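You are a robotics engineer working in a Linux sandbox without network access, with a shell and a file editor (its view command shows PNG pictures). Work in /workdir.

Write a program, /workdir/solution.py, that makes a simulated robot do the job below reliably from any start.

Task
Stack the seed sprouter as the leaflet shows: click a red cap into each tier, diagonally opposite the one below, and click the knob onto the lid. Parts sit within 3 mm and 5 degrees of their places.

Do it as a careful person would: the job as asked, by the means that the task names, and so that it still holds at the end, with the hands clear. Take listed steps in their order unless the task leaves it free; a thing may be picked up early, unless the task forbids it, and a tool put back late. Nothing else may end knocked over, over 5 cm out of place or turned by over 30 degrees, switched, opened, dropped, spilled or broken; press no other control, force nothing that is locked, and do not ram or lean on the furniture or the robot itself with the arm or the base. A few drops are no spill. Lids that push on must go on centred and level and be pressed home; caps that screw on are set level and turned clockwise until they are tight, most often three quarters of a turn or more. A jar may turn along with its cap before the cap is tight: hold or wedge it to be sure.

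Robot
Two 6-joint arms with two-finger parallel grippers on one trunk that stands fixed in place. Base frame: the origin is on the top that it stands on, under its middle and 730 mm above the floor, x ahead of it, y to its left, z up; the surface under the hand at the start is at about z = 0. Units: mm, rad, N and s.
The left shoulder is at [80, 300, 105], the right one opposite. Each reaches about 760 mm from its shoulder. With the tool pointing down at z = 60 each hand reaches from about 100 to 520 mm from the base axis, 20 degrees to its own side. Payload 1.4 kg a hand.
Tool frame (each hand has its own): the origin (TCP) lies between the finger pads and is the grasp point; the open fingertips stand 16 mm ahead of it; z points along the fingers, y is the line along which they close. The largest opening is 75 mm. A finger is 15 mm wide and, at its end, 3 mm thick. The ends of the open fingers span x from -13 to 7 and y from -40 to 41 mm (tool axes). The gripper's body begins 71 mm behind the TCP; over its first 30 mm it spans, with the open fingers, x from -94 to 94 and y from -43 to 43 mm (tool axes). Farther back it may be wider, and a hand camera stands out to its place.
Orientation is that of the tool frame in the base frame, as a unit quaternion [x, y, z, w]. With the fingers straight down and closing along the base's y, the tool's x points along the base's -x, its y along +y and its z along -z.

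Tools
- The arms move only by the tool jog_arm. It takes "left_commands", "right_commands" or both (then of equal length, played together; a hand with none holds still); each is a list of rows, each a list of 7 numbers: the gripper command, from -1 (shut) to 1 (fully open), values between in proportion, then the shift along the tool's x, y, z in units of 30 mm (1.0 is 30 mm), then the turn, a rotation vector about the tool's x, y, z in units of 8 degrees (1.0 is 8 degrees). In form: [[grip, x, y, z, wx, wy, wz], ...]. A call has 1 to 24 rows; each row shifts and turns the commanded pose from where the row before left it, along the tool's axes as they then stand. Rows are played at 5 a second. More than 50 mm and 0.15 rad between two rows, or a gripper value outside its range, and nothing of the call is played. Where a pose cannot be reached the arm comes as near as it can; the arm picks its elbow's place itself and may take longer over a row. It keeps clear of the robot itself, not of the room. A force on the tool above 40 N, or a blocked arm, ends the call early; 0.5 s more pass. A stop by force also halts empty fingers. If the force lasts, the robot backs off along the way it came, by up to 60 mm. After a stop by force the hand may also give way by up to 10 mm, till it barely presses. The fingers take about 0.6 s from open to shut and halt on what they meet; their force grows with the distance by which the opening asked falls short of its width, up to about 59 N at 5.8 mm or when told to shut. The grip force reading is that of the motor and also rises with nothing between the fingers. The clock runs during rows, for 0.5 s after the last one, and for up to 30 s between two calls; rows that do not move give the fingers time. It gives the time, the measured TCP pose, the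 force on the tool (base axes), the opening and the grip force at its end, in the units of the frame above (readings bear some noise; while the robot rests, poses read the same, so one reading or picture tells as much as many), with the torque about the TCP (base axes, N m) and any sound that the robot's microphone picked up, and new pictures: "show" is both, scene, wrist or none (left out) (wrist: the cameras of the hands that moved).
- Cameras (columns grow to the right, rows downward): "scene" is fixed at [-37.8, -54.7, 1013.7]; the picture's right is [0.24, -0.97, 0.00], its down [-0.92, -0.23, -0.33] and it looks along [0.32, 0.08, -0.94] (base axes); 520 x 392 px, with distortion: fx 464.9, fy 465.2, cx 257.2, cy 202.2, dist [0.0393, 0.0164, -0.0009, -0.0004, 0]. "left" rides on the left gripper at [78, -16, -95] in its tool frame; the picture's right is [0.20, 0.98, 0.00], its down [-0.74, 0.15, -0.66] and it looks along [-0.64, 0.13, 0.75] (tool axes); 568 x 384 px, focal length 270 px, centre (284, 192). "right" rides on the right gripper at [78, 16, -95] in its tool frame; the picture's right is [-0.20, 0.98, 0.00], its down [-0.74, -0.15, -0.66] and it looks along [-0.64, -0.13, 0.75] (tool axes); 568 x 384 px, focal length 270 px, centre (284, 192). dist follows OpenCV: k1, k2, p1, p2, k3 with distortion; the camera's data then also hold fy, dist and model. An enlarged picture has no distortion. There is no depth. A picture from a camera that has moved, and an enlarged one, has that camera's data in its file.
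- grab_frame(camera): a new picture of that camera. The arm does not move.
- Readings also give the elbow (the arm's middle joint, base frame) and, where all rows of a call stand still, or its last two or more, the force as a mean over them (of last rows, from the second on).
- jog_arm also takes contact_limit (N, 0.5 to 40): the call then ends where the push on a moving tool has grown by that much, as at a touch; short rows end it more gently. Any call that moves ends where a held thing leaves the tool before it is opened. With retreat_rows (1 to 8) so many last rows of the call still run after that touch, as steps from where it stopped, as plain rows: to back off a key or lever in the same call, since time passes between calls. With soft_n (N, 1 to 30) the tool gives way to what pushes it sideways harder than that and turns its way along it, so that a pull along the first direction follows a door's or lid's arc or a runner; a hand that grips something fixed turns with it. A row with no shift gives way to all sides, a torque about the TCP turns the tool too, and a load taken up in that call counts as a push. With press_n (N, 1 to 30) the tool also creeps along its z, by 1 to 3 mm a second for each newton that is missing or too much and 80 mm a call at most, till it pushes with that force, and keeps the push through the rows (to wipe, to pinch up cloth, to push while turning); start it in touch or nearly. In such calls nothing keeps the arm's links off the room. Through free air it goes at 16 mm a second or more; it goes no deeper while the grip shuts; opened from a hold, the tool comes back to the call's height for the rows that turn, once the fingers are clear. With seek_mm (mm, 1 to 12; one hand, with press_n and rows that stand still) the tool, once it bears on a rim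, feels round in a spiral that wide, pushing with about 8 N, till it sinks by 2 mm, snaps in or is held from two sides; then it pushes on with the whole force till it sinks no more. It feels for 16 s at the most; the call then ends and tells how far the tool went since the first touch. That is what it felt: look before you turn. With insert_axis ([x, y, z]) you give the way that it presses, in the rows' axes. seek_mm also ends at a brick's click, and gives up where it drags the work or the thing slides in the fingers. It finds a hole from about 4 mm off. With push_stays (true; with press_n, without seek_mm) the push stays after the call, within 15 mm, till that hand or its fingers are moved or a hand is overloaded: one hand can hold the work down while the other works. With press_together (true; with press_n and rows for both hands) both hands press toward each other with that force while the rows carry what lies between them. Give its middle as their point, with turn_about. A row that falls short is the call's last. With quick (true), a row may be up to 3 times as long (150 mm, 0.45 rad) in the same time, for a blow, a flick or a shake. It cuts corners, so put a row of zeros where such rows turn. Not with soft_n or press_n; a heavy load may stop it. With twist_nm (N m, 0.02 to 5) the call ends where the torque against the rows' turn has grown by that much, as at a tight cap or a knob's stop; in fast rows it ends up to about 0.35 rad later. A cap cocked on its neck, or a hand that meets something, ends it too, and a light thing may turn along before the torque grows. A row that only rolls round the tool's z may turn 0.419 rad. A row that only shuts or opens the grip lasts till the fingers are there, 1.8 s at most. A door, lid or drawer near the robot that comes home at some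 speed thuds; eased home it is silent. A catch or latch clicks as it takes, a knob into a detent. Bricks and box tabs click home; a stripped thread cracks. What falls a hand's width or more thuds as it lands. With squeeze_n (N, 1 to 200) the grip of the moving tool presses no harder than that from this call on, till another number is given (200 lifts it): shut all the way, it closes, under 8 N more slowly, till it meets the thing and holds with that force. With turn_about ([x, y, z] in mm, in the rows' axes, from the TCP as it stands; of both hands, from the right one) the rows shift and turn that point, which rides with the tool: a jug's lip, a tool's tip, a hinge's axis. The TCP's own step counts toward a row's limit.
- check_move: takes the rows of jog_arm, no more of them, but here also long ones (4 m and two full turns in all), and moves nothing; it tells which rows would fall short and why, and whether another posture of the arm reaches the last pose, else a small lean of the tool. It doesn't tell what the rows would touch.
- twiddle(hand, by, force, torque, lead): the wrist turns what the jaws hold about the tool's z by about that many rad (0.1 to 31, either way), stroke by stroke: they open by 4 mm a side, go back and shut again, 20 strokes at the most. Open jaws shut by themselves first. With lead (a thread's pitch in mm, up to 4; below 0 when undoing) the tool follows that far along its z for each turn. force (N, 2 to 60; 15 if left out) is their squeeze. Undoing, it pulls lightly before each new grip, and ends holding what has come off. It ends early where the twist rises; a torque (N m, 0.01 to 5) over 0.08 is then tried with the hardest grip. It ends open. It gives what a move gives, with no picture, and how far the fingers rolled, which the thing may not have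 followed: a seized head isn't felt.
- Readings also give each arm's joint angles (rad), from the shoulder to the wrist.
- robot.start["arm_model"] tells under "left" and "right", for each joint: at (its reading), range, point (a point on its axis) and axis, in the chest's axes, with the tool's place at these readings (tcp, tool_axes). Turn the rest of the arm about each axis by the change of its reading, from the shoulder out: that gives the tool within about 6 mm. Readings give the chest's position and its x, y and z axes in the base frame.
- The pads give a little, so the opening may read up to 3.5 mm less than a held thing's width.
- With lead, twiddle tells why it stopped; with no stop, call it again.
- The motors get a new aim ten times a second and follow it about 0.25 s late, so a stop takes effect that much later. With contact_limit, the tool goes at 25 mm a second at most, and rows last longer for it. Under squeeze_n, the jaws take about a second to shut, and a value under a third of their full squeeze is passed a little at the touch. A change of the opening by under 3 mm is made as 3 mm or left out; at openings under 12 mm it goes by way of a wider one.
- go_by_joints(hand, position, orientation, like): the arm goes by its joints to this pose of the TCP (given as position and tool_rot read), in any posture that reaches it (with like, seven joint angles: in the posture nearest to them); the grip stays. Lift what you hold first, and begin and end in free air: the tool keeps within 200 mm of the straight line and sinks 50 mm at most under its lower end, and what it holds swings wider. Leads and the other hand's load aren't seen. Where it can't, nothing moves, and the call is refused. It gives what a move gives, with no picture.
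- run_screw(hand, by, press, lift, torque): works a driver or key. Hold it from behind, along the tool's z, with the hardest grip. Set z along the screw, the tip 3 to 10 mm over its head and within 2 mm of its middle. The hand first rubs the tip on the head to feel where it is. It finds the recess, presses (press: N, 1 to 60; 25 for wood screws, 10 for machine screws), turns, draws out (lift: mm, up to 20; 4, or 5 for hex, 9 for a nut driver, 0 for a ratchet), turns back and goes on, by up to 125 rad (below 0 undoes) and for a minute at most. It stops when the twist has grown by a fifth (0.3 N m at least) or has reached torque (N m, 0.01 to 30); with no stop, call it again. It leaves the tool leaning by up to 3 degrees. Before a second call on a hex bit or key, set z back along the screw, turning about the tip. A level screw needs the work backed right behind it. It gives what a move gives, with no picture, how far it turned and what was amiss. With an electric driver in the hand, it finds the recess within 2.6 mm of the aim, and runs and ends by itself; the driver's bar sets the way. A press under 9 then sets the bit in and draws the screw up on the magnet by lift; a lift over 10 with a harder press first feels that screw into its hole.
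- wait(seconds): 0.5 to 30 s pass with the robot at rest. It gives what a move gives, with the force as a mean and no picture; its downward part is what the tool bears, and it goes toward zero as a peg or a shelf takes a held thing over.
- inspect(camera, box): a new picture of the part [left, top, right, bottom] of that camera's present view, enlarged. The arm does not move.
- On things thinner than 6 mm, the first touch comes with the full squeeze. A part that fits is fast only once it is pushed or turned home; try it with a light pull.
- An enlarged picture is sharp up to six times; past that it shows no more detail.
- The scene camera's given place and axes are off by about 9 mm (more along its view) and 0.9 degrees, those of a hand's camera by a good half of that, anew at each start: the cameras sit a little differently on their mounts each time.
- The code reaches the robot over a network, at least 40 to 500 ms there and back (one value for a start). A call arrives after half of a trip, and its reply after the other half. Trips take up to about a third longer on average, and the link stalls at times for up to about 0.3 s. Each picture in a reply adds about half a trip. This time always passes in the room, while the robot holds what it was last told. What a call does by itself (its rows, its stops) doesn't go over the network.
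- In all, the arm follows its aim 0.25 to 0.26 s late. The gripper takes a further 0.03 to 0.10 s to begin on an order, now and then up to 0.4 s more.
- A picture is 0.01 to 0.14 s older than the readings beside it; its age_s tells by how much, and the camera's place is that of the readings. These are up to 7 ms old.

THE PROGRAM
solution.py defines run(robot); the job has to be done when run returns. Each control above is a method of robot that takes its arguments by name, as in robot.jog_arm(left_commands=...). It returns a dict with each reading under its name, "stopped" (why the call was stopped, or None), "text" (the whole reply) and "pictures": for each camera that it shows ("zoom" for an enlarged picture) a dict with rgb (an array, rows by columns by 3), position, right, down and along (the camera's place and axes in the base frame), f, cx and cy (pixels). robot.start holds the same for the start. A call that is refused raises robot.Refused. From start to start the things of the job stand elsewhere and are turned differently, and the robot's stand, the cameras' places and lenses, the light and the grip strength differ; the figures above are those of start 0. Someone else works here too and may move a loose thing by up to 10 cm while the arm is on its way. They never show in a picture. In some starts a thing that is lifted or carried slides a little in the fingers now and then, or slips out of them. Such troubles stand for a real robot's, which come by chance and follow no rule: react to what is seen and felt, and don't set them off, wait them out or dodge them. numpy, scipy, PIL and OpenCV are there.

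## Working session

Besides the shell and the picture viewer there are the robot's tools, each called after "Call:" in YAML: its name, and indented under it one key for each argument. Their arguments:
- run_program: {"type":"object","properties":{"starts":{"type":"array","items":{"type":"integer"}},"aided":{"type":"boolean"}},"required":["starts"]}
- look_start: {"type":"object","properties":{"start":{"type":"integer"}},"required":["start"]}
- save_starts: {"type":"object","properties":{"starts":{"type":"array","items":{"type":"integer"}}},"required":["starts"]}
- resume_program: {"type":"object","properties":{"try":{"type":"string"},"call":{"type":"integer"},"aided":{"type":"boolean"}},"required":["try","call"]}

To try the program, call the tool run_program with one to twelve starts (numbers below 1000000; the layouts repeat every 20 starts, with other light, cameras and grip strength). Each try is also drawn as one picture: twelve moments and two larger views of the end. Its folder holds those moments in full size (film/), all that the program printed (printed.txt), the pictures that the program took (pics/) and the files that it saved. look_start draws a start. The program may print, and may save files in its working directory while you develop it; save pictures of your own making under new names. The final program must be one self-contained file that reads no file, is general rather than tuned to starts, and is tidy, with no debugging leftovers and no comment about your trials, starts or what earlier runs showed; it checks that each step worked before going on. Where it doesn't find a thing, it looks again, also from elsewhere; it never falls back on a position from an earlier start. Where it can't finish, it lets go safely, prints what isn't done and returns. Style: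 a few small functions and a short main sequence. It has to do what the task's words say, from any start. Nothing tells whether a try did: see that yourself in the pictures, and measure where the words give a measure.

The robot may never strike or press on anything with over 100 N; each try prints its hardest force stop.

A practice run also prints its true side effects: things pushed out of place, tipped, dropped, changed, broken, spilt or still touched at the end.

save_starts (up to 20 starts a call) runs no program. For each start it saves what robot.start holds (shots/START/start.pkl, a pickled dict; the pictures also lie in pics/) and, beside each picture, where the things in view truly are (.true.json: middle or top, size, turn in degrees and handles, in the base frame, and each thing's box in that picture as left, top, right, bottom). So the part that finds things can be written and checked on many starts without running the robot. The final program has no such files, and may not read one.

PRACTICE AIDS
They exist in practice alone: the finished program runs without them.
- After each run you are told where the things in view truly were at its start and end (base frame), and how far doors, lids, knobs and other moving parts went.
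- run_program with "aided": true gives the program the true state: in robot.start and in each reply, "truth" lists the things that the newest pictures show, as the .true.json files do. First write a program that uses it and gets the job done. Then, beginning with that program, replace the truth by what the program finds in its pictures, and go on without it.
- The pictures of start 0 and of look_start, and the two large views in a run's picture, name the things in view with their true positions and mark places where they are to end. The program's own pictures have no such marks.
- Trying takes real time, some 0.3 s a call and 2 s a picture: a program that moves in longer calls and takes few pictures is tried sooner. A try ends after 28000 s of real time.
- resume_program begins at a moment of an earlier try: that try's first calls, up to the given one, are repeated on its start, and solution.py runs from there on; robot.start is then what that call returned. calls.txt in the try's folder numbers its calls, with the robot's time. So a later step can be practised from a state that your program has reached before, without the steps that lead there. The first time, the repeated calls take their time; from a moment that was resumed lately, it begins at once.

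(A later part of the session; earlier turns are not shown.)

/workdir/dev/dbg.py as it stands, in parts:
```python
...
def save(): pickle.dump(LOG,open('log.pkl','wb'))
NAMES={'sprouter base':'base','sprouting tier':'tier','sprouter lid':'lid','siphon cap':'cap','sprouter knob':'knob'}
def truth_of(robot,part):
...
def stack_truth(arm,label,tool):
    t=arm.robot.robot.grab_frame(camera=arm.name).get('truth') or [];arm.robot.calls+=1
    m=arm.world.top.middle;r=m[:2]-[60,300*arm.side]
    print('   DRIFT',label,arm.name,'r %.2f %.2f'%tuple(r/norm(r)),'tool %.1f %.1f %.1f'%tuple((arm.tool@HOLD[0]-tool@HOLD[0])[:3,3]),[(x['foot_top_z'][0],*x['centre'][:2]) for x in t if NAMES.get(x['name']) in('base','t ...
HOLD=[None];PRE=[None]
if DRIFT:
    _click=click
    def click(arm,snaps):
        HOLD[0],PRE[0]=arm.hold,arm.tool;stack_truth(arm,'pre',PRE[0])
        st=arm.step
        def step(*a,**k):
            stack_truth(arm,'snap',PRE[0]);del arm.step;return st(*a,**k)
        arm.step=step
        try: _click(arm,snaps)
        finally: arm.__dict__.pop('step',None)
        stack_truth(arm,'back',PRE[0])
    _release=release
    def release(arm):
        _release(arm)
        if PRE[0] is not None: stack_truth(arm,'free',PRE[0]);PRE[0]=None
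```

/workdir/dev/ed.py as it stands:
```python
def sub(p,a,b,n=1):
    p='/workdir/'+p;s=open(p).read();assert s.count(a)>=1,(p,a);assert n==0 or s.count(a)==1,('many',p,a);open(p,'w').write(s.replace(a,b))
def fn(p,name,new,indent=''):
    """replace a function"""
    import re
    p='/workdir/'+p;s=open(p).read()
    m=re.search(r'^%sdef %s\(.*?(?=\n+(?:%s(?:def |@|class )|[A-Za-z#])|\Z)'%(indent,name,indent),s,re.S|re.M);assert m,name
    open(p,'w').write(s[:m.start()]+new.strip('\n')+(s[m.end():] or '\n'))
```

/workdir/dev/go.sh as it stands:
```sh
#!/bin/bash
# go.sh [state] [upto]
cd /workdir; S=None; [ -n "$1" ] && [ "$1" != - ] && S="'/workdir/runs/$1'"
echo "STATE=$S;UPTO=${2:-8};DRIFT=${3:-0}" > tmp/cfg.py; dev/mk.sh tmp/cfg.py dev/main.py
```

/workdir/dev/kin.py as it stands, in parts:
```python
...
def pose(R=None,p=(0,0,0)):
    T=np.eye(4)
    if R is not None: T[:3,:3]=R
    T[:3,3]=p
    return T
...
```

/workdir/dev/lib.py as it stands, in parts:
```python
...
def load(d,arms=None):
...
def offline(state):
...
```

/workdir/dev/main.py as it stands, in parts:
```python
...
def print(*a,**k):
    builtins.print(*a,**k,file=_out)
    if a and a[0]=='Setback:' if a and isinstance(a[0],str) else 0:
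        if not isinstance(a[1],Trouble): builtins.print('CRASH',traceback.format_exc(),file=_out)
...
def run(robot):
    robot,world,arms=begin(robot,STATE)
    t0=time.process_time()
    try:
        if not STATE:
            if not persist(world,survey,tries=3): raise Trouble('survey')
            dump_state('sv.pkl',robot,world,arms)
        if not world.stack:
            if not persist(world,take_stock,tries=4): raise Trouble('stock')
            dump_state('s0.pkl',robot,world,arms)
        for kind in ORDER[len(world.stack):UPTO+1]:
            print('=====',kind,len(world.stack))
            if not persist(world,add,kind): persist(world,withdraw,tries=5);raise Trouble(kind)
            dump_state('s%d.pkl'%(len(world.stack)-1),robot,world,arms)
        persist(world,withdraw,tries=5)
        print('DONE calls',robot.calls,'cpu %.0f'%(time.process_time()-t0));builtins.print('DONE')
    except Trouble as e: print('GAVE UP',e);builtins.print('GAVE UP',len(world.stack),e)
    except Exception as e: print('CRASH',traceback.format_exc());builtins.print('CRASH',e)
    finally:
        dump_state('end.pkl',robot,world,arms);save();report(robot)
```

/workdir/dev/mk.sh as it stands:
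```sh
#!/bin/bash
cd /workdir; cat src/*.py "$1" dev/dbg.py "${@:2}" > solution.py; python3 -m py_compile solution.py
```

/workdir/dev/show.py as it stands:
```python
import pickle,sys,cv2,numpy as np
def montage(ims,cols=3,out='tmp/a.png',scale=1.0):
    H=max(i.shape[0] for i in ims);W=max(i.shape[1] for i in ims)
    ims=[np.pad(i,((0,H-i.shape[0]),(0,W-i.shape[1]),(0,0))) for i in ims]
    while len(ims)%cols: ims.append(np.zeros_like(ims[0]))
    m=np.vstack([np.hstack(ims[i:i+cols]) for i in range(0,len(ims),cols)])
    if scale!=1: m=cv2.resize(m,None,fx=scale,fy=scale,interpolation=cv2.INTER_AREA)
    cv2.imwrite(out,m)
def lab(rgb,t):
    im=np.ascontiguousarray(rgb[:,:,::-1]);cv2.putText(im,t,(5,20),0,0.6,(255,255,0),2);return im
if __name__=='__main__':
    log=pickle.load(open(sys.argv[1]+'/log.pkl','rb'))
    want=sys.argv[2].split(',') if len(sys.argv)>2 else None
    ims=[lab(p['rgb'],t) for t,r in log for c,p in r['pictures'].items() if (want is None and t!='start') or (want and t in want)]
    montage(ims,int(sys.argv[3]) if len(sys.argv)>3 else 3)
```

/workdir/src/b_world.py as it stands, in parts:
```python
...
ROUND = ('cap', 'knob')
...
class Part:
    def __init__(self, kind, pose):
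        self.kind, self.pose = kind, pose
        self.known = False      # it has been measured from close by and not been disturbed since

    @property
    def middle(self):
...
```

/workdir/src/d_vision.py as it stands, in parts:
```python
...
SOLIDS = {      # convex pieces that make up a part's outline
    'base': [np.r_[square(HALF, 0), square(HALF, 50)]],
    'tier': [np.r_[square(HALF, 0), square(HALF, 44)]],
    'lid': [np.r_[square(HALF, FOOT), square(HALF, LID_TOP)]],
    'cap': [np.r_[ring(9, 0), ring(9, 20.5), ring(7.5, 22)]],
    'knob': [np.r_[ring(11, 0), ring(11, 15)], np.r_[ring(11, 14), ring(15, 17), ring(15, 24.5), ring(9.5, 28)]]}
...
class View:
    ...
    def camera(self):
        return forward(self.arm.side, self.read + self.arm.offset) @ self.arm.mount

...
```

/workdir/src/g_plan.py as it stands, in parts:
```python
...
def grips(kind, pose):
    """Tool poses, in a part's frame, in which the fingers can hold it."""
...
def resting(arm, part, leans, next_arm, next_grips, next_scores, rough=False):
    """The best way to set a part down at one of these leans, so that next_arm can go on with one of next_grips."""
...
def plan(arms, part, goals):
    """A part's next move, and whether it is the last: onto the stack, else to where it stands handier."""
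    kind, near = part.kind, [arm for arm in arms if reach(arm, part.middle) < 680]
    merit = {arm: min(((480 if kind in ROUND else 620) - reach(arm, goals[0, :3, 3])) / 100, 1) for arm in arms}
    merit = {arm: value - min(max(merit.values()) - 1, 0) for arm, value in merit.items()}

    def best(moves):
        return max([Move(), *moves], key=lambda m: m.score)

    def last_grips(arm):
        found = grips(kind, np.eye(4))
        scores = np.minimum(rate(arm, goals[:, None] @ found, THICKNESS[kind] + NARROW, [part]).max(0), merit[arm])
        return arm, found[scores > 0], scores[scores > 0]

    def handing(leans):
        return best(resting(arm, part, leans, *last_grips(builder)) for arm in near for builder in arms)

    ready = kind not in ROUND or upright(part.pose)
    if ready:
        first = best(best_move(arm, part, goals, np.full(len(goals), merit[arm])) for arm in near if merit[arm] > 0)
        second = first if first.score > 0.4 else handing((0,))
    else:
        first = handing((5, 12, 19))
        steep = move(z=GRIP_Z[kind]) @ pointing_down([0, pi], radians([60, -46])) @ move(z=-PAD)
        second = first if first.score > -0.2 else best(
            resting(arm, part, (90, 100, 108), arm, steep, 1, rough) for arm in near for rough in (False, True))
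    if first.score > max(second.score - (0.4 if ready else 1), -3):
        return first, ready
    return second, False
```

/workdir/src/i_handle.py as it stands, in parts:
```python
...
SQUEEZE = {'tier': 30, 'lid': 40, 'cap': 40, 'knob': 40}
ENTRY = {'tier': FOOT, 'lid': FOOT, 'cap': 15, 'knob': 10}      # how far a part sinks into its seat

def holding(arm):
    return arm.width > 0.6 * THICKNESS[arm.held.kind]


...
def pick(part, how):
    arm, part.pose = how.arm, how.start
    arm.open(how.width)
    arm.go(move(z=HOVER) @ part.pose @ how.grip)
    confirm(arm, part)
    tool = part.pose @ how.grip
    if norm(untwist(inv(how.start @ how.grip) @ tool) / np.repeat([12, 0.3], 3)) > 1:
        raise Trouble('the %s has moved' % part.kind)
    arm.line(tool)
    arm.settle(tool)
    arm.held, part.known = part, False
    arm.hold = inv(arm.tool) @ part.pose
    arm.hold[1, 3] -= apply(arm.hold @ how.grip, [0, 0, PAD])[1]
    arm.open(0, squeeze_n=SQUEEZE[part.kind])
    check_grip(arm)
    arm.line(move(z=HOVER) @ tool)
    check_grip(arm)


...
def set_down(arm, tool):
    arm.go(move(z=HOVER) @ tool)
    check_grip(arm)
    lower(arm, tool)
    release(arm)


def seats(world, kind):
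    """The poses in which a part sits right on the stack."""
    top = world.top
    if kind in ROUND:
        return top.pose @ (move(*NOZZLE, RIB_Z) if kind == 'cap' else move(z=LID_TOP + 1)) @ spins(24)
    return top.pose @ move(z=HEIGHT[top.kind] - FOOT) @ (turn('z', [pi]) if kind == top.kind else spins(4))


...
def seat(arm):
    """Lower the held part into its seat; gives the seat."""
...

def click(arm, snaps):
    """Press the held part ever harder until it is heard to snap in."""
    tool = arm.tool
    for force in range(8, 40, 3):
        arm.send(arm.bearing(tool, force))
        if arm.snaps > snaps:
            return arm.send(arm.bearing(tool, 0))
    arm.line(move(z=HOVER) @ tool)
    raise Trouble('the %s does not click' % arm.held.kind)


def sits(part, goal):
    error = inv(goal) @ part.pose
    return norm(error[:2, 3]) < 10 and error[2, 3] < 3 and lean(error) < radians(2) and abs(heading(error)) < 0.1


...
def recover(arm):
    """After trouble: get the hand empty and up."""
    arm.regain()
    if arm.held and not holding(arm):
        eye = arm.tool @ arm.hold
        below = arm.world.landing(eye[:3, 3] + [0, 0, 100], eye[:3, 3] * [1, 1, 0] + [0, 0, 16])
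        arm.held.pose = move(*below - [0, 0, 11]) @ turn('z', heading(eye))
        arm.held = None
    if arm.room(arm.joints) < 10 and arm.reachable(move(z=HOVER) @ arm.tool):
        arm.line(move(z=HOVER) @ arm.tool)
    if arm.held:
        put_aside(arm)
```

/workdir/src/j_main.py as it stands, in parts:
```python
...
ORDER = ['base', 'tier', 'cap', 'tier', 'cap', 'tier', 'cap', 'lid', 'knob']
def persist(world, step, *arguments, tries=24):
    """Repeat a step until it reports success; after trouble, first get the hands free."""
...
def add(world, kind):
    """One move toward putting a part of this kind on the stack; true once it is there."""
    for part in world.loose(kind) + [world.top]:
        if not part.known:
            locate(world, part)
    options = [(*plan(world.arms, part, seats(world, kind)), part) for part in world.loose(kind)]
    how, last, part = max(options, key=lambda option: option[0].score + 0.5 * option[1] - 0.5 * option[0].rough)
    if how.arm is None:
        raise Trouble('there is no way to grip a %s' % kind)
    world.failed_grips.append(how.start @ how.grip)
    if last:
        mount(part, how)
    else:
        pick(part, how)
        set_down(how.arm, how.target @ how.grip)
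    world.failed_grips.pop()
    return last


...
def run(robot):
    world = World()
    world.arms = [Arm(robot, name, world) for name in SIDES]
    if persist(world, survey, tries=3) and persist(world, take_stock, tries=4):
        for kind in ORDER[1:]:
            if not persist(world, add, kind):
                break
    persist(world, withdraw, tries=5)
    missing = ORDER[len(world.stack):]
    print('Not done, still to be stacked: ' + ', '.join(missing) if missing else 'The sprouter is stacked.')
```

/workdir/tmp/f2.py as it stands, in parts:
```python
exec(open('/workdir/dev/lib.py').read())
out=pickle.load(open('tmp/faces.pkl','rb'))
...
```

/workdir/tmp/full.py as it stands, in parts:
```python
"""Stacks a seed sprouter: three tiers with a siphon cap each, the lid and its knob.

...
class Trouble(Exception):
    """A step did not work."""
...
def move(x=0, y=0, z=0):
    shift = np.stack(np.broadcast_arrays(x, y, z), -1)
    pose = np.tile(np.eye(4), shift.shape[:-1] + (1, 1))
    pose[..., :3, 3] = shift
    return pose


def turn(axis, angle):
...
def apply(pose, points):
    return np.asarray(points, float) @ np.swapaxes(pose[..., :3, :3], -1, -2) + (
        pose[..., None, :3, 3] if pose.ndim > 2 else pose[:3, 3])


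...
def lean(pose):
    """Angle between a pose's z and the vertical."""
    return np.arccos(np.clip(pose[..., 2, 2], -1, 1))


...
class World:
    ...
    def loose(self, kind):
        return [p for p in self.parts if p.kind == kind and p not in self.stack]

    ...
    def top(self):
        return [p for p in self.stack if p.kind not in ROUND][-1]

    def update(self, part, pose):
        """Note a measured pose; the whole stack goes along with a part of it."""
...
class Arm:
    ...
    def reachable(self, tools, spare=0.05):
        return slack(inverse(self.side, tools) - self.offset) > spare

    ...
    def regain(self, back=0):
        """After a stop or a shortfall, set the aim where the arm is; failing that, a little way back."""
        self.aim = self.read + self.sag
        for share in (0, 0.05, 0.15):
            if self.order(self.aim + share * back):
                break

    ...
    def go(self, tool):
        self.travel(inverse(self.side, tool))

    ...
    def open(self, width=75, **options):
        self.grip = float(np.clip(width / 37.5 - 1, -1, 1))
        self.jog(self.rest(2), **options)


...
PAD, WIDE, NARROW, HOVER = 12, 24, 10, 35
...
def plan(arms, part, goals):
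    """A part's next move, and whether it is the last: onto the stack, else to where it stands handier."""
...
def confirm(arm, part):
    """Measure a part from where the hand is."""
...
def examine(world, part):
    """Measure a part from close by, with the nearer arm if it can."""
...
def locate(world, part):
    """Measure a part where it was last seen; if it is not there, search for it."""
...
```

```bash
cd /workdir; cat > tmp/e.py <<'E'
exec(open('dev/ed.py').read())
sub('src/b_world.py',"""        self.known = False      # it has been measured from close by and not been disturbed since
""","""        self.known = False      # it has been measured from close by and not been disturbed since
        self.begun = False      # it has been picked up, so it is seen to before its likes
""")
sub('src/i_handle.py',"arm.held, part.known = part, False\n","arm.held, part.known, part.begun = part, False, True\n")
sub('src/j_main.py',"""    how, last, part = max(options, key=lambda option: option[0].score + 0.5 * option[1] - 0.5 * option[0].rough)
""","""    how, last, part = max(options, key=lambda o: o[0].score + 0.5 * (o[1] - o[0].rough) + 2.5 * o[2].begun)
""")
sub('src/g_plan.py',"""        return first, ready
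    return second, False
""","""        return first, ready
    if second.arm is None:      # it is hemmed in: take it out as it lies
        lying = 90 * round(lean(part.pose) / radians(90))
        second = best(resting(arm, part, (lying,), arm, grips(kind, turn('y', radians(lying))), 1, rough)
                      for arm in near for rough in {False, kind in ROUND})
    return second, False
""")
E
python3 tmp/e.py; grep -h END runs/030_*/out.txt runs/029_*/out.txt runs/028_*/out.txt | cut -c1-220; ls runs/030_start52; grep state runs/030_start52/out.txt runs/030_start58/out.txt
```

```text
END b(0,0,25;0/0) c(-4,39,58;87/0) t(-1,0,65;90/0) t(-2,-1,102;270/0) t(-2,-1,139;90/0) l(-3,-1,166;180/0) k(-3,-1,179;56/0)
END b(0,0,25;0/0) t(-1,-1,65;90/0) t(-1,-2,102;270/0) t(-1,-3,139;90/0) l(-2,-3,166;270/0) k(-2,-3,179;55/0)
END b(0,0,25;0/0) t(0,1,65;0/0) c(-22,-32,95;223/0) t(-1,1,102;180/0) t(-2,2,139;1/0) l(-2,2,166;271/0) k(-2,2,179;251/0)
END b(0,0,25;0/0) c(-6,38,58;277/0) t(0,-1,65;91/0) t(0,-2,102;270/0) t(0,-3,139;91/0) l(0,-4,166;90/0) k(0,-4,179;51/0)
END b(0,0,25;0/0) t(-1,-1,65;270/0) t(-1,-2,102;89/0) c(2,37,132;92/0) t(-2,-2,139;269/0) l(-3,-3,166;89/0) k(-3,-3,179;59/0)
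END b(0,0,25;0/0) c(14,37,58;191/0) t(-1,1,65;90/0) c(-17,-36,95;121/0) t(-2,1,102;270/0) c(12,37,132;261/0) t(-3,1,139;90/0) l(-3,1,166;90/0) k(-3,1,179;145/0)
END b(0,0,25;0/0) t(-1,-1,65;89/0) t(-2,0,102;269/0) c(-10,39,132;299/0) t(-3,0,139;89/0) l(-4,0,166;89/0) k(-4,0,179;18/0)
END l(158,-205,22;22/0) k(128,-310,24;144/0) b(0,0,25;0/0) t(-1,0,65;180/0) c(-8,15,95;122/180) c(14,-37,95;75/0) t(-2,0,102;0/0) t(-2,0,139;180/0)
END b(0,0,25;0/0) t(0,1,65;270/0) t(0,2,102;90/0) c(17,38,132;73/0) t(0,2,139;270/0) l(1,2,166;0/0) k(1,2,179;188/0)
END c(-124,-347,9;283/90) l(124,-235,22;122/0) k(39,-371,24;70/0) b(0,0,25;0/0) c(-4,40,58;62/0) t(0,0,65;90/0) c(3,-40,95;345/0) t(0,-1,102;270/0) t(0,-1,139;90/0)
END b(0,0,25;0/0) c(-6,38,58;257/0) t(0,-1,65;90/0) c(6,-41,95;330/0) t(0,-2,102;270/0) c(-7,37,132;352/0) t(-1,-3,139;90/0) l(-1,-2,166;90/0) k(-1,-2,179;48/0)
END b(0,0,25;0/0) t(0,1,65;91/0) c(7,-39,95;136/0) t(-1,0,102;270/0) t(-1,0,139;90/0) l(-1,0,166;90/0) k(-1,0,179;38/0)
END b(0,0,25;0/0) c(-12,37,58;100/0) t(-1,-1,65;271/0) t(-2,-1,102;90/0) t(-2,-2,139;270/0) l(-2,-2,166;181/0) k(-2,-2,179;56/0)
END b(0,0,25;0/0) t(0,-1,65;90/0) t(-1,0,102;270/0) t(-2,1,139;91/0) l(-1,1,166;0/0) k(-1,1,179;198/0)
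END b(0,0,25;0/0) c(-6,39,58;271/0) t(0,-1,65;90/0) t(-1,-1,102;270/0) t(-2,-1,139;90/0) l(-3,-1,166;90/0) k(-3,-1,179;18/0)
END b(0,0,25;0/0) c(3,39,58;330/0) t(-1,-1,65;269/0) t(-2,-1,102;89/0) t(-2,-1,139;270/0) l(-3,-1,166;90/0) k(-3,-1,179;310/0)
END b(0,0,25;0/0) c(38,5,58;282/0) t(-1,0,65;90/0) t(-2,0,102;270/0) t(-3,-1,139;89/0) l(-4,-1,166;-1/0) k(-4,-1,179;166/0)
END b(0,0,25;0/0) t(-1,0,65;270/0) t(-2,1,102;90/0) c(-2,40,132;104/0) t(-3,1,139;270/0) l(-4,1,166;270/0) k(-4,1,179;185/0)
END b(0,0,25;0/0) c(-28,28,58;105/0) t(0,0,65;270/0) c(26,-28,95;98/0) t(-1,0,102;90/0) t(-2,0,139;270/0) l(-3,1,166;181/0) k(-3,1,179;343/0)
END b(0,0,25;0/0) t(1,1,65;90/0) c(-15,-35,95;131/0) t(0,2,102;270/0) c(15,39,132;80/0) t(0,3,139;90/0) l(0,3,166;90/0) k(0,3,179;136/0)
END c(-189,-253,9;6/90) c(112,387,19;135/90) l(82,-346,22;119/0) k(56,-233,24;42/0) b(0,0,25;0/0) t(-90,356,32;302/0) t(56,288,32;201/0) t(-77,-250,32;310/0)
END b(0,0,25;0/0) t(-1,-1,65;180/0) c(15,-38,95;60/0) t(-1,-2,102;0/0) t(-2,-2,139;180/0) l(-1,-1,166;90/0) k(-1,-1,179;289/0)
calls.txt
end.pkl
film
film.png
log.pkl
out.txt
pics
printed.txt
s0.pkl
s1.pkl
s2.pkl
s3.pkl
s4.pkl
s5.pkl
s6.pkl
s7.pkl
s8.pkl
solution.py
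sv.pkl
runs/030_start52/out.txt:state sv.pkl at call 140
runs/030_start52/out.txt:state s0.pkl at call 181
runs/030_start52/out.txt:state s1.pkl at call 217
runs/030_start52/out.txt:state s2.pkl at call 312
runs/030_start52/out.txt:state s3.pkl at call 353
runs/030_start52/out.txt:state s4.pkl at call 503
runs/030_start52/out.txt:state s5.pkl at call 544
runs/030_start52/out.txt:state s6.pkl at call 661
runs/030_start52/out.txt:state s7.pkl at call 700
runs/030_start52/out.txt:state s8.pkl at call 791
runs/030_start52/out.txt:state end.pkl at call 796
runs/030_start58/out.txt:state sv.pkl at call 131
runs/030_start58/out.txt:state s0.pkl at call 168
runs/030_start58/out.txt:state s1.pkl at call 204
runs/030_start58/out.txt:state s2.pkl at call 325
runs/030_start58/out.txt:state s3.pkl at call 362
runs/030_start58/out.txt:state s4.pkl at call 458
runs/030_start58/out.txt:state s5.pkl at call 499
runs/030_start58/out.txt:state s6.pkl at call 593
runs/030_start58/out.txt:state s7.pkl at call 633
runs/030_start58/out.txt:state s8.pkl at call 677
runs/030_start58/out.txt:state end.pkl at call 681
```

View /workdir/start0/pics/000_scene.png

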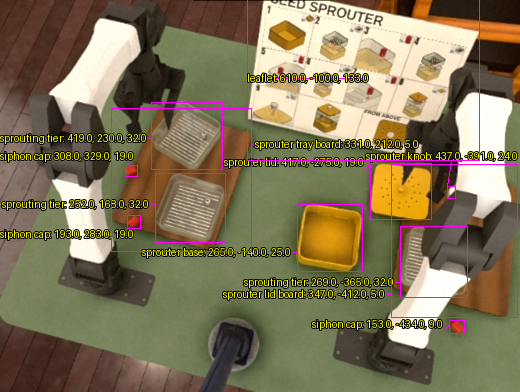

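```bash
cd /workdir; cat > tmp/ax.py <<'E'
exec(open('/workdir/dev/lib.py').read())
NAMES={'sprouter base':'base','sprouting tier':'tier','sprouter lid':'lid','siphon cap':'cap','sprouter knob':'knob'}
for d in sorted(glob.glob('runs/028_*')+glob.glob('runs/029_*')+glob.glob('runs/030_*')):
    L,arms,V=load(d);s=d[5:8]+d[14:]+' ';first=None
    for i,v in enumerate(V):
        if v.tag in('confirm base','confirm tier','confirm lid') and v.e['truth']:
            k,P=v.e['fit'];W=v.camera@P
            if k!='base' and (first is None or norm(W[:2,3]-first[0])>15): continue
            T=[t for t in v.e['truth'] if NAMES.get(t['name'])==k]
            if not T: continue
            t=min(T,key=lambda t:norm((np.array(t['centre'])-W[:3,3]-[0,0,20])*[1,1,3]))
            if k=='base': first=(W[:2,3],np.array(t['centre'][:2]));s+=v.arm.name[0]+': ';continue
            e=W[:2,3]-first[0]-(t['centre'][:2]-first[1]);s+='%s%s%d(%.1f,%.1f) '%(v.arm.name[0],k[0],round(W[2,3]/37),*e)
    tb=[t['centre'][:2] for v in V for t in (v.e['truth'] or []) if t['name']=='sprouter base']
    print(s,'base moved',np.subtract(tb[-1],first[1]) if first else '')
E
python3 tmp/ax.py
```

```text
02862 r: rt1(0.4,-1.7) lt1(-0.6,-4.5) lt1(2.3,-2.5) lt2(0.1,-3.0) rt2(-0.3,-0.0) lt2(1.6,-3.1) lt3(1.5,-2.8) rt3(2.3,-1.6) rt3(1.8,-1.4) rl4(2.0,-0.7) rl4(1.3,-0.3)  base moved [-1.  0.]
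02871 r: rt1(-0.1,-1.5) rt1(0.7,-1.2) rt1(1.7,-0.0) rt2(1.5,-0.6) rt2(2.0,-2.0) rt2(0.9,0.3) rt3(1.3,-1.3) rt3(1.1,-0.3) rt3(2.1,-0.7) rl4(3.0,0.5) rl4(2.9,0.5)  base moved [-2.  0.]
02872 l: lt1(0.4,1.3) lt1(0.7,0.2) lt1(1.6,-0.8) lt2(2.6,0.3) rt2(2.2,5.2) rt2(4.2,5.5) rt3(3.6,5.1) lt3(1.6,0.0) rt3(2.2,6.0) rl4(4.4,5.0) rl4(3.4,5.2)  base moved [ 0. -1.]
02873 r: rt1(0.6,-0.8) rt1(1.3,-1.1) lt1(0.3,-8.3) lt2(0.7,-8.1) rt2(1.7,-2.9) lt2(1.1,-8.1) lt3(3.3,-6.8) rt3(1.5,-0.2) rt3(2.6,-1.8) rl4(2.3,-2.0) rl4(2.4,-1.4)  base moved [-3. -4.]
02874 l: lt1(0.4,2.3) rt1(1.2,2.0) lt1(-0.2,1.5) lt2(1.1,2.3) rt2(0.4,2.7) rt2(0.6,4.4) rt3(2.0,2.2) rt3(2.5,1.8) rt3(1.3,3.5) rl4(2.1,3.9) rl4(2.2,3.9)  base moved [-1. -1.]
02875 l: lt1(0.6,0.2) lt1(2.0,0.5) rt1(2.2,2.8) rt2(3.9,1.7) rt2(3.3,1.3) lt2(3.0,0.5) lt3(2.6,0.6) lt3(3.0,0.2) rt3(3.9,2.7) rl4(4.6,2.2) rl4(4.5,1.1)  base moved [-1.  0.]
02876 l: lt1(-0.3,1.0) rt1(0.3,1.1) rt1(0.7,0.5) rt2(2.1,0.3) lt2(0.4,-0.7) lt2(1.4,1.1) lt3(2.4,2.0) lt3(0.4,0.7) rt3(1.5,1.1) rl4(2.2,0.1) rl4(2.1,0.0)  base moved [-2. -2.]
02877 r: r: rt1(-0.3,-1.0) rt1(0.8,0.1) rt1(0.4,-0.1) rt2(1.3,-1.4) rt2(1.2,-2.3) rt2(1.5,1.0) rt3(2.7,-0.3) rt3(1.3,1.0) rt3(2.5,1.0) rl4(3.4,0.4) rl4(3.2,1.6)  base moved [0. 1.]
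02878  base moved 
02879 r: rt1(-0.1,-1.0) rt1(0.3,-1.2) rt1(0.2,-2.1) rt2(1.6,-0.6) rt2(1.9,1.3) rt1(1.0,-0.7) rt2(1.0,-0.4) rt2(1.4,-1.3) lt2(1.5,1.2) lt3(2.6,1.4) rt3(1.5,0.5) rt3(1.8,-0.1) rl4(2.3,-0.4) rl4(2.5,-1.1)  base moved [-4. -6.]
02946 r: rt1(1.3,-1.7) rt1(0.7,0.4) rt1(1.8,-0.6) rt2(2.5,-1.6) rt2(2.2,-1.7) rt2(2.9,0.3) rt3(3.1,-1.0) rt3(2.5,-1.5) rt3(2.4,-2.1) rl4(3.2,-1.2) rl4(2.3,-0.8)  base moved [-4. -2.]
02948 r: rt1(0.9,-0.8) lt1(2.4,-6.3) lt1(1.6,-8.8) lt2(1.7,-8.4) rt2(3.0,-2.5) lt2(1.3,-7.6) lt3(1.5,-7.2)  base moved [-1.  1.]
02972 r: rt1(-1.0,0.1) lt1(-1.5,-6.2) lt1(2.2,-3.5) lt2(0.0,-4.7) rt2(0.9,0.0) lt2(0.9,-5.6) lt3(0.9,-4.6) lt3(1.8,-4.3) rt3(1.7,0.3) rl4(1.9,-0.1) rl4(1.4,-0.3)  base moved [ 0. -1.]
02978 r: rt1(1.5,-1.4) rt1(1.4,-1.1) rt1(1.3,0.8) rt2(1.9,-0.1) rt2(3.1,-2.1) rt2(3.6,-0.5) rt2(3.2,-1.7) rt3(3.2,-1.4) rt3(3.2,-1.7) rt3(4.5,-3.0) rl4(6.1,-3.1) rl4(6.3,-2.2)  base moved [-3. -1.]
03048 r: rt1(1.6,-1.4) lt1(1.5,-8.2) lt1(1.8,-8.8) lt2(2.2,-8.5) rt2(1.7,-1.6) lt2(1.8,-8.5) lt3(2.5,-7.8) lt3(2.6,-7.7) rt3(3.2,-2.0) rl4(3.6,-2.3) rl4(3.6,-2.4)  base moved [-1.  1.]
03049 r: rt1(-0.2,-0.0) rt1(-0.8,-0.7) rt1(1.3,-1.5) rt2(2.9,-1.9) rt2(1.8,-2.1) lt2(2.2,-5.7) lt3(3.8,-3.9) rt3(2.7,-0.6) rt3(2.4,-1.7) rt3(3.0,-1.9) rt3(1.8,-0.3) rl4(2.2,-0.3) rl4(2.9,-1.4)  base moved [-2.  1.]
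03050 r: rt1(0.8,-1.4) rt1(1.0,-1.1) rt1(0.8,-1.4) rt2(1.1,-1.4) rt2(1.3,-1.6) rt2(1.5,-1.1) rt3(2.5,-2.5) rt3(1.9,-1.4) rt3(2.1,-1.5) rl4(3.5,-2.0) rl4(3.4,-2.4)  base moved [-1.  1.]
03052 l: lt1(0.9,2.4) lt1(0.3,0.1) lt1(1.1,0.3) lt2(1.9,0.2) rt2(5.6,4.4) rt2(6.2,4.9) rt3(4.6,5.5) rt3(4.1,6.2) rt3(6.1,5.7) rl4(5.4,5.7) rl4(5.1,5.7)  base moved [ 0. -1.]
03053 r: rt1(-1.0,0.3) rt1(-0.7,1.6) rt1(1.7,1.4) rt2(0.6,1.7) rt2(0.6,-1.1) lt2(2.4,-7.0) lt3(3.8,-6.8) rt3(0.9,0.6) rt3(1.1,-1.5) rl4(0.9,-0.6) rl4(0.8,1.4)  base moved [0. 0.]
03057 r: rt1(0.5,-1.9) rt1(-0.0,-1.8) rt1(0.7,-0.0) rt2(1.3,-1.0) rt2(0.6,-0.8) rt2(2.2,-0.1) rt3(3.3,-0.8) rt3(2.6,-1.2) rt3(2.9,0.3) rl4(3.0,0.0) rl4(3.0,-0.0)  base moved [0. 0.]
03058 r: rt1(1.7,-0.9) rt1(-0.4,-0.7) rt1(1.7,-2.5) rt2(2.1,-0.3) rt2(2.7,-1.7) rt2(2.2,-2.0) rt3(3.8,-2.6) rt3(3.7,-3.0) rt3(4.0,-3.3) rl4(5.4,-3.0) rl4(5.5,-3.2)  base moved [-2.  1.]
03059 r: rt1(2.0,-6.4) rt1(0.6,-1.1) rt1(0.8,-0.6) rt1(1.1,-1.3) rt2(1.6,-1.8) rt2(2.1,-1.6) lt2(3.4,1.1) lt3(4.3,1.6)  base moved [-2.  1.]
```

```bash
cd /workdir; cat > tmp/e.py <<'E'
exec(open('dev/ed.py').read())
sub('src/i_handle.py','''def sits(part, goal):''','''def straighten(arm):
    """Swing the lid by its knob, less and less far: that leaves each level in the middle of its play."""
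    tool, diagonal = arm.tool, arm.world.top.pose[:3, :3] @ [1, 1, 0]
    for i, swing in enumerate(SWINGS):
        for _ in range(2):
            arm.step(move(*diagonal * swing * (-1) ** i) @ move(z=swing > 0) @ tool, 0)


def sits(part, goal):''')
sub('src/i_handle.py','''ENTRY = {''','''SWINGS = np.arange(8, -1, -1)
ENTRY = {''')
sub('src/i_handle.py','''        click(arm, snaps)
    release(arm)''','''        click(arm, snaps)
    if part.kind == 'knob':
        straighten(arm)
    release(arm)''')
s=open('dev/dbg.py').read();s=s[:s.index('HOLD=[None]')]+'''HOLD=[None];PRE=[None]
if DRIFT:
    _click=click
    def click(arm,snaps):
        HOLD[0],PRE[0]=arm.hold,arm.tool;stack_truth(arm,'pre',PRE[0]);_click(arm,snaps);stack_truth(arm,'back',PRE[0])
    _straighten=straighten
    def straighten(arm):
        st=arm.step;n=[0];PRE[0]=arm.tool
        def step(t,*a,**k):
            r=st(t,*a,**k);n[0]+=1
            print('      want',(t-PRE[0])[:3,3],'err',r,'F',np.array(arm.reply[arm.name+'_ft_force']))
            if n[0]%2==0: stack_truth(arm,'swing',PRE[0])
            return r
        arm.step=step
        try: _straighten(arm)
        finally: del arm.step
    _release=release
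    def release(arm):
        _release(arm)
        if PRE[0] is not None: stack_truth(arm,'free',PRE[0]);PRE[0]=None
'''
s=s.replace("t=arm.robot.robot.grab_frame(camera=arm.name).get('truth') or []","t=arm.robot.robot.grab_frame(camera='scene').get('truth') or []").replace("[(x['foot_top_z'][0],*x['centre'][:2]) for x in t if NAMES.get(x['name']) in('base','tier','lid') and norm(x['centre'][:2]-m[:2])<20]","' '.join('%d:%d,%d/%d'%(x['foot_top_z'][0],*x['centre'][:2],x['tilt']) for x in sorted(t,key=lambda x:x['centre'][2]) if NAMES.get(x['name']) in('base','tier','lid') and norm(x['centre'][:2]-m[:2])<50)")
open('dev/dbg.py','w').write(s)
E
python3 tmp/e.py; dev/go.sh 030_start58/s7.pkl 8 1
```

```text
(no output)
```

Call:
resume_program:
  try: "030_start58"
  call: 633
  aided: true

```text
start 58: the program ran to its end; ended at 1151 s after 51 calls; force stops 0; side effects: none; picture: runs/031_start58/film.png
truly, at the start (base frame, mm): sprouter base middle [298.0, -275.0, 25.0], turned -36.0 degrees; sprouting tier middle [208.0, 81.0, 32.0], turned -94.0 degrees; sprouting tier middle [354.0, 13.0, 32.0], turned 165.0 degrees; sprouting tier middle [221.0, -525.0, 32.0], turned -86.0 degrees; sprouter lid middle [380.0, -621.0, 22.0], turned 83.0 degrees; siphon cap middle [159.0, 234.0, 19.0], turned 82.0 degrees; siphon cap middle [410.0, 112.0, 19.0], turned 99.0 degrees; siphon cap middle [109.0, -528.0, 9.0], turned -30.0 degrees; sprouter knob middle [354.0, -508.0, 24.0], turned 6.0 degrees; leaflet middle [560.0, -200.0, 133.0], turned -90.0 degrees; sprouter tray board middle [288.0, 123.0, 5.0], turned -94.0 degrees; sprouter lid board middle [301.0, -568.0, 5.0], turned -86.0 degrees
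truly, at the end (base frame, mm): sprouter base middle [296.0, -274.0, 25.0], turned -36.0 degrees; sprouting tier middle [293.0, -274.0, 139.0], turned 54.0 degrees; sprouting tier middle [294.0, -274.0, 102.0], turned -126.0 degrees; sprouting tier middle [295.0, -275.0, 65.0], turned 54.0 degrees; sprouter lid middle [292.0, -274.0, 166.0], turned 54.0 degrees; siphon cap middle [286.0, -235.0, 132.0], turned -96.0 degrees; sprouter knob middle [354.0, -508.0, 24.0], turned 6.0 degrees; sprouter lid board middle [301.0, -568.0, 5.0], turned -86.0 degrees
GAVE UP 8 knob
```

```bash
cd /workdir; cut -c1-220 runs/031_start58/out.txt | head -50; grep -n "begun" src/*.py
```

```text
===== knob 8
PLAN knob right 0.84 last  w 54 from [ 330.1 -515.2   22.6] to [ 273.3 -281.4  164.6] tilts 23 24
Setback: numpy boolean subtract, the `-` operator, is not supported, use the bitwise_xor, the `^` operator, or the logical_xor function instead.
CRASH Traceback (most recent call last):
  File "solution.py", line 1602, in persist
    if step(world, *arguments):
       ~~~~^^^^^^^^^^^^^^^^^^^
  File "solution.py", line 1628, in add
    how, last, part = max(options, key=lambda o: o[0].score + 0.5 * (o[1] - o[0].rough) + 2.5 * o[2].begun)
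                      ~~~^^^^^^^^^^^^^^^^^^^^^^^^^^^^^^^^^^^^^^^^^^^^^^^^^^^^^^^^^^^^^^^^^^^^^^^^^^^^^^^^^^
  File "solution.py", line 1628, in <lambda>
    how, last, part = max(options, key=lambda o: o[0].score + 0.5 * (o[1] - o[0].rough) + 2.5 * o[2].begun)
                                                                     ~~~~~^~~~~~~~~~~~
TypeError: numpy boolean subtract, the `-` operator, is not supported, use the bitwise_xor, the `^` operator, or the logical_xor function instead.

PLAN knob right 0.84 last  w 54 from [ 330.1 -515.2   22.6] to [ 273.3 -281.4  164.6] tilts 23 24
Setback: numpy boolean subtract, the `-` operator, is not supported, use the bitwise_xor, the `^` operator, or the logical_xor function instead.
CRASH Traceback (most recent call last):
  File "solution.py", line 1602, in persist
    if step(world, *arguments):
       ~~~~^^^^^^^^^^^^^^^^^^^
  File "solution.py", line 1628, in add
    how, last, part = max(options, key=lambda o: o[0].score + 0.5 * (o[1] - o[0].rough) + 2.5 * o[2].begun)
                      ~~~^^^^^^^^^^^^^^^^^^^^^^^^^^^^^^^^^^^^^^^^^^^^^^^^^^^^^^^^^^^^^^^^^^^^^^^^^^^^^^^^^^
  File "solution.py", line 1628, in <lambda>
    how, last, part = max(options, key=lambda o: o[0].score + 0.5 * (o[1] - o[0].rough) + 2.5 * o[2].begun)
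                                                                     ~~~~~^~~~~~~~~~~~
TypeError: numpy boolean subtract, the `-` operator, is not supported, use the bitwise_xor, the `^` operator, or the logical_xor function instead.

PLAN knob right 0.81 last  w 54 from [ 330.1 -515.2   22.6] to [ 273.3 -281.4  164.6] tilts 23 24
Setback: numpy boolean subtract, the `-` operator, is not supported, use the bitwise_xor, the `^` operator, or the logical_xor function instead.
CRASH Traceback (most recent call last):
  File "solution.py", line 1602, in persist
    if step(world, *arguments):
       ~~~~^^^^^^^^^^^^^^^^^^^
  File "solution.py", line 1628, in add
    how, last, part = max(options, key=lambda o: o[0].score + 0.5 * (o[1] - o[0].rough) + 2.5 * o[2].begun)
                      ~~~^^^^^^^^^^^^^^^^^^^^^^^^^^^^^^^^^^^^^^^^^^^^^^^^^^^^^^^^^^^^^^^^^^^^^^^^^^^^^^^^^^
  File "solution.py", line 1628, in <lambda>
    how, last, part = max(options, key=lambda o: o[0].score + 0.5 * (o[1] - o[0].rough) + 2.5 * o[2].begun)
                                                                     ~~~~~^~~~~~~~~~~~
TypeError: numpy boolean subtract, the `-` operator, is not supported, use the bitwise_xor, the `^` operator, or the logical_xor function instead.

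PLAN knob right 0.81 last  w 54 from [ 330.1 -515.2   22.6] to [ 273.3 -281.4  164.6] tilts 23 24
Setback: numpy boolean subtract, the `-` operator, is not supported, use the bitwise_xor, the `^` operator, or the logical_xor function instead.
CRASH Traceback (most recent call last):
  File "solution.py", line 1602, in persist
    if step(world, *arguments):
       ~~~~^^^^^^^^^^^^^^^^^^^
  File "solution.py", line 1628, in add
src/b_world.py:17:        self.begun = False      # it has been picked up, so it is seen to before its likes
src/i_handle.py:41:    arm.held, part.known, part.begun = part, False, True
src/j_main.py:42:    how, last, part = max(options, key=lambda o: o[0].score + 0.5 * (o[1] - o[0].rough) + 2.5 * o[2].begun)
```

```bash
cd /workdir; cat > tmp/e.py <<'E'
exec(open('dev/ed.py').read())
sub('src/j_main.py',"o[0].score + 0.5 * (o[1] - o[0].rough) + 2.5 * o[2].begun","o[0].score + 0.5 * o[1] - 0.5 * o[0].rough + 2.5 * o[2].begun")
E
python3 tmp/e.py; dev/go.sh 030_start58/s7.pkl 8 1
```

```text
(no output)
```

Call:
resume_program:
  try: "030_start58"
  call: 633
  aided: true

```text
start 58: the program ran to its end; ended at 1180 s after 79 calls; force stops 0; side effects: none; picture: runs/032_start58/film.png
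truly, at the start (base frame, mm): sprouter base middle [298.0, -275.0, 25.0], turned -36.0 degrees; sprouting tier middle [208.0, 81.0, 32.0], turned -94.0 degrees; sprouting tier middle [354.0, 13.0, 32.0], turned 165.0 degrees; sprouting tier middle [221.0, -525.0, 32.0], turned -86.0 degrees; sprouter lid middle [380.0, -621.0, 22.0], turned 83.0 degrees; siphon cap middle [159.0, 234.0, 19.0], turned 82.0 degrees; siphon cap middle [410.0, 112.0, 19.0], turned 99.0 degrees; siphon cap middle [109.0, -528.0, 9.0], turned -30.0 degrees; sprouter knob middle [354.0, -508.0, 24.0], turned 6.0 degrees; leaflet middle [560.0, -200.0, 133.0], turned -90.0 degrees; sprouter tray board middle [288.0, 123.0, 5.0], turned -94.0 degrees; sprouter lid board middle [301.0, -568.0, 5.0], turned -86.0 degrees
truly, at the end (base frame, mm): sprouter base middle [293.0, -274.0, 25.0], turned -35.0 degrees; sprouting tier middle [292.0, -274.0, 139.0], turned 55.0 degrees; sprouting tier middle [292.0, -275.0, 102.0], turned -125.0 degrees; sprouting tier middle [293.0, -274.0, 65.0], turned 55.0 degrees; sprouter lid middle [292.0, -275.0, 166.0], turned 55.0 degrees; sprouter knob middle [292.0, -275.0, 179.0], turned -18.0 degrees; sprouter lid board middle [301.0, -568.0, 5.0], turned -86.0 degrees
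DONE
```

```bash
cd /workdir; cut -c1-200 $(ls -d runs/* | tail -1)/out.txt | head -70
```

```text
===== knob 8
PLAN knob right 0.84 last  w 54 from [ 330.1 -515.2   22.6] to [ 273.3 -281.4  164.6] tilts 23 24
  [637 #0] confirm knob share 1.00 [-0.  -1.3  0.5 -0.  -0.4 -0. ] w 54.0
  [653 #1] check_hold knob share 0.80 [ 0.4 -0.7 -0.5  0.1  0.7  0.1] w 29.0
  [654 #2] confirm lid share 0.91 [-0.1 -0.   0.5  1.3  1.1 -0.1] w 29.0
  [665] lower knob rest -0.1 [-0.6  0.4] ([292.0, -274.0, 180.0], -18.0, 3, [166.0, 195.0])
   DRIFT pre right r 1.00 0.09 tool 0.0 0.0 0.0 0:296,-274/0 43:295,-275/0 80:294,-274/0 117:293,-274/0 154:292,-274/0
    snap at 23 F [ 4.2  1.5 19.2] moved [-3.1  0.1 -5.8] slack 0.19
   DRIFT back right r 1.00 0.09 tool 0.7 -1.1 -0.3 0:296,-274/0 43:295,-275/0 80:294,-274/0 117:293,-274/0 154:292,-274/0
      want [-1.7 11.2  1. ] err [ 1.5 -4.8  0.1] F [-1.  -2.8 -2.1]
      want [-1.7 11.2  1. ] err [ 0.9 -3.8  0.1] F [ 0.1 -2.2 -1.9]
   DRIFT swing right r 1.00 0.09 tool -0.5 6.8 1.2 0:294,-272/0 43:293,-272/0 80:293,-271/0 117:292,-270/0 154:292,-269/1
      want [ 1.5 -9.8  1. ] err [-0.3  3.9  0.4] F [0.7 1.9 2.2]
      want [ 1.5 -9.8  1. ] err [0.1 3.5 0.2] F [-0.8  2.8 -0.2]
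   DRIFT swing right r 1.00 0.09 tool 1.8 -5.6 1.2 0:294,-275/0 43:294,-276/0 80:293,-277/0 117:293,-278/0 154:293,-279/1
      want [-1.3  8.4  1. ] err [ 0.8 -4.  -0.6] F [-0.2 -3.1  1.6]
      want [-1.3  8.4  1. ] err [ 0.8 -2.9 -0. ] F [ 0.  -1.1 -2. ]
   DRIFT swing right r 1.00 0.09 tool -0.3 5.0 1.0 0:293,-274/0 43:293,-274/0 80:292,-273/0 117:292,-272/0 154:291,-271/1
      want [ 1.1 -7.   1. ] err [-0.6  2.4 -0.1] F [0.1 3.3 2.3]
      want [ 1.1 -7.   1. ] err [-0.3  2.  -0.2] F [-0.4  2.   0.5]
   DRIFT swing right r 1.00 0.09 tool 0.9 -4.7 0.8 0:293,-274/0 43:293,-275/0 80:293,-276/0 117:293,-277/0 154:293,-278/1
      want [-0.8  5.6  1. ] err [ 0.4 -2.2 -0.4] F [-1.3 -2.5 -2.2]
      want [-0.8  5.6  1. ] err [ 0.2 -1.8 -0.2] F [ 1.  -1.5 -0.6]
   DRIFT swing right r 1.00 0.09 tool -0.6 3.4 0.8 0:293,-274/0 43:293,-274/0 80:292,-274/0 117:291,-273/0 154:291,-272/0
      want [ 0.6 -4.2  1. ] err [-0.6  0.9 -0.5] F [0.4 0.7 0.6]
      want [ 0.6 -4.2  1. ] err [-0.3  0.7 -0.6] F [-0.4 -0.6 -0.2]
   DRIFT swing right r 1.00 0.09 tool 0.4 -3.4 0.4 0:293,-274/0 43:293,-274/0 80:292,-275/0 117:292,-276/0 154:292,-277/0
      want [-0.4  2.8  1. ] err [-0.  -1.6 -1. ] F [-0.9 -0.6 -0.8]
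      want [-0.4  2.8  1. ] err [-0.1 -0.8 -0.4] F [ 0.1 -0.4 -0.4]
   DRIFT swing right r 1.00 0.09 tool -0.6 1.9 0.6 0:293,-274/0 43:293,-274/0 80:292,-275/0 117:292,-274/0 154:291,-273/0
      want [ 0.2 -1.4  1. ] err [-0.5  0.6 -0.2] F [-0.1  0.4 -0.5]
      want [ 0.2 -1.4  1. ] err [-0.6 -0.3 -0.4] F [ 0.5  0.5 -0.4]
   DRIFT swing right r 1.00 0.09 tool -0.4 -1.7 0.6 0:293,-274/0 43:293,-274/0 80:292,-275/0 117:292,-274/0 154:291,-275/0
      want [0. 0. 0.] err [-0.4  0.   0.1] F [ 0.3 -0.8  1.7]
      want [0. 0. 0.] err [-0.3 -0.7  0.1] F [-0.6  0.3 -0.6]
   DRIFT swing right r 1.00 0.09 tool -0.3 -0.7 0.1 0:293,-274/0 43:293,-274/0 80:292,-275/0 117:292,-274/0 154:292,-275/0
   DRIFT free right r 1.00 0.09 tool 0.4 0.4 34.9 0:293,-274/0 43:293,-274/0 80:292,-275/0 117:292,-274/0 154:292,-275/0
state s8.pkl at call 707
DONE calls 711 cpu 1
state end.pkl at call 711
END b(0,0,25;0/0) t(0,0,65;90/0) t(-1,-1,102;270/0) t(-1,0,139;90/0) l(-1,-1,166;90/0) k(-1,-1,179;17/0)
```

```bash
cd /workdir; cat > tmp/e.py <<'E'
exec(open('dev/ed.py').read())
fn('src/i_handle.py','mount','''
def fasten(arm, snaps):
    """Click the seated cap or knob in and let go of it."""
    click(arm, snaps)
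    arm.world.stack.append(arm.held)
    if arm.held.kind == 'knob':
        straighten(arm)
    release(arm)


def leave(arm, goal):
    """Let go of the seated tier or lid and see that it sits right."""
    part, world = arm.held, arm.world
    release(arm)
    confirm(arm, part)
    if not (sits(part, goal) or examine(world, part) and sits(part, goal)):
        raise Trouble('the %s does not sit right' % part.kind)
    measured, part.pose = part.pose, goal
    world.stack.append(part)
    world.update(part, measured)


def mount(part, how):
    """Take a part to the stack and put it in its place."""
    arm, world, snaps = how.arm, how.arm.world, how.arm.snaps
    hover = inv(world.top.pose) @ move(z=HOVER) @ how.target @ how.grip
    if part.kind not in ROUND and norm(part.middle - world.top.middle) > 90:
        arm.open(how.width)
        look = how.target @ how.grip @ move(20, 0, -40)
        arm.go(look if arm.reachable(look) else world.top.pose @ hover)
        confirm(arm, world.top)
    pick(part, how)
    arm.go(world.top.pose @ hover)
    goal = seat(arm)
    if part.kind in ROUND:
        fasten(arm, snaps)
    else:
        leave(arm, goal)
''')
sub('src/i_handle.py','''    arm.regain()
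    if arm.held and not holding(arm):''','''    arm.regain()
    if arm.held in arm.world.stack:
        release(arm)
    if arm.held and not holding(arm):''')
sub('src/i_handle.py','''SWINGS = np.arange(8, -1, -1)
''','')
sub('src/i_handle.py','''    for i, swing in enumerate(SWINGS):
        for _ in range(2):
            arm.step(move(*diagonal * swing * (-1) ** i) @ move(z=swing > 0) @ tool, 0)
''','''    for swing in np.repeat([8, -8, 7, -6, 5, -4, 3, -2, 1, 0], 2):
        arm.step(move(*swing * diagonal) @ move(z=min(abs(swing), 1)) @ tool, 0)
''')
fn('src/j_main.py','add','''
def add(world, number):
    """One move toward putting this part of the order on the stack; true once it is there."""
    if len(world.stack) > number:
        return True
    kind = ORDER[number]
    for part in world.loose(kind) + [world.top]:
        if not part.known:
            locate(world, part)
    options = [(*plan(world.arms, part, seats(world, kind)), part) for part in world.loose(kind)]
    how, last, part = max(options, key=lambda o: o[0].score + 0.5 * o[1] - 0.5 * o[0].rough + 2.5 * o[2].begun)
    if how.arm is None:
        raise Trouble('there is no way to grip a %s' % kind)
    world.failed_grips.append(how.start @ how.grip)
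    if last:
        mount(part, how)
    else:
        pick(part, how)
        set_down(how.arm, how.target @ how.grip)
    world.failed_grips.pop()
    return last
''')
sub('src/j_main.py','''        for kind in ORDER[1:]:
            if not persist(world, add, kind):''','''        for number in range(1, len(ORDER)):
            if not persist(world, add, number):''')
sub('dev/main.py','persist(world,add,kind)','persist(world,add,len(world.stack))')
E
python3 tmp/e.py; grep -n "def fasten" -B3 src/i_handle.py; dev/go.sh; cat > tmp/t59.py <<'E'
exec(open('/workdir/dev/lib.py').read())
import time
world,arms=offline('runs/030_start59/s1.pkl')
cap=min(world.loose('cap'),key=lambda p:norm(p.middle-[144,394,13]))
tier=min(world.loose('tier'),key=lambda p:norm(p.middle-[210,207,32]))
rng=np.random.default_rng(1)
for lean_ in (180,90,0):
  for k in range(8):
    x,y=rng.uniform(-48,48,2);T=turn('z',rng.uniform(0,6.3))@turn('y',radians(lean_));T[2,3]=5-apply(T,SOLIDS['cap'][0])[:,2].min()
    cap.pose=tier.pose@move(x,y)@T@move(z=0);cap.pose[:2,3]+=(apply(tier.pose,[x,y,0])-cap.middle)[:2]
    t0=time.time();m,last=plan(arms,cap,seats(world,'cap'))
    print(lean_,'%.0f %.0f'%(x,y),'%.2f'%m.score,m.arm and (m.arm.name,m.rough,m.width,round(np.degrees(lean(m.target)))),'%.1fs'%(time.time()-t0))
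E
python3 tmp/t59.py
```

```text
142-    return norm(error[:2, 3]) < 10 and error[2, 3] < 3 and lean(error) < radians(2) and abs(heading(error)) < 0.1
143-
144-
145:def fasten(arm, snaps):
180 1 43 -0.43 ('left', False, 42, 108) 2.7s
180 43 -18 -0.34 ('left', False, 42, 100) 3.0s
180 31 -9 -0.35 ('left', False, 42, 100) 2.8s
180 -45 24 -0.39 ('right', False, 42, 100) 2.6s
180 -16 28 -0.35 ('left', False, 42, 100) 2.8s
180 -4 -35 -0.36 ('right', False, 42, 100) 3.0s
180 -28 -23 -0.37 ('right', False, 42, 100) 2.9s
180 -21 -1 -0.37 ('right', False, 42, 100) 2.8s
90 44 22 -0.17 ('left', False, 42, 5) 1.8s
90 -21 -33 -0.30 ('left', True, 50.4, 90) 2.4s
90 2 -37 -0.17 ('left', True, 50.4, 90) 2.9s
90 27 11 0.45 ('left', False, 42, 90) 4.0s
90 -44 3 -0.02 ('left', True, 50.4, 90) 3.3s
90 -42 14 0.01 ('left', True, 50.4, 90) 3.3s
90 9 -23 0.52 ('left', False, 42, 90) 4.5s
90 1 1 -0.25 ('left', False, 42, 19) 4.6s
0 -34 31 0.31 ('right', False, 42, 0) 3.7s
0 28 -30 0.88 ('left', False, 42, 0) 4.1s
0 -30 -40 0.31 ('left', False, 28, 0) 2.9s
0 35 36 -0.07 ('left', False, 28, 0) 2.4s
0 -22 -47 0.78 ('left', False, 42, 0) 3.3s
0 21 32 0.30 ('right', False, 28, 0) 4.1s
0 -27 13 0.65 ('right', False, 42, 0) 0.2s
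0 45 -34 0.37 ('left', False, 42, 0) 3.9s
```

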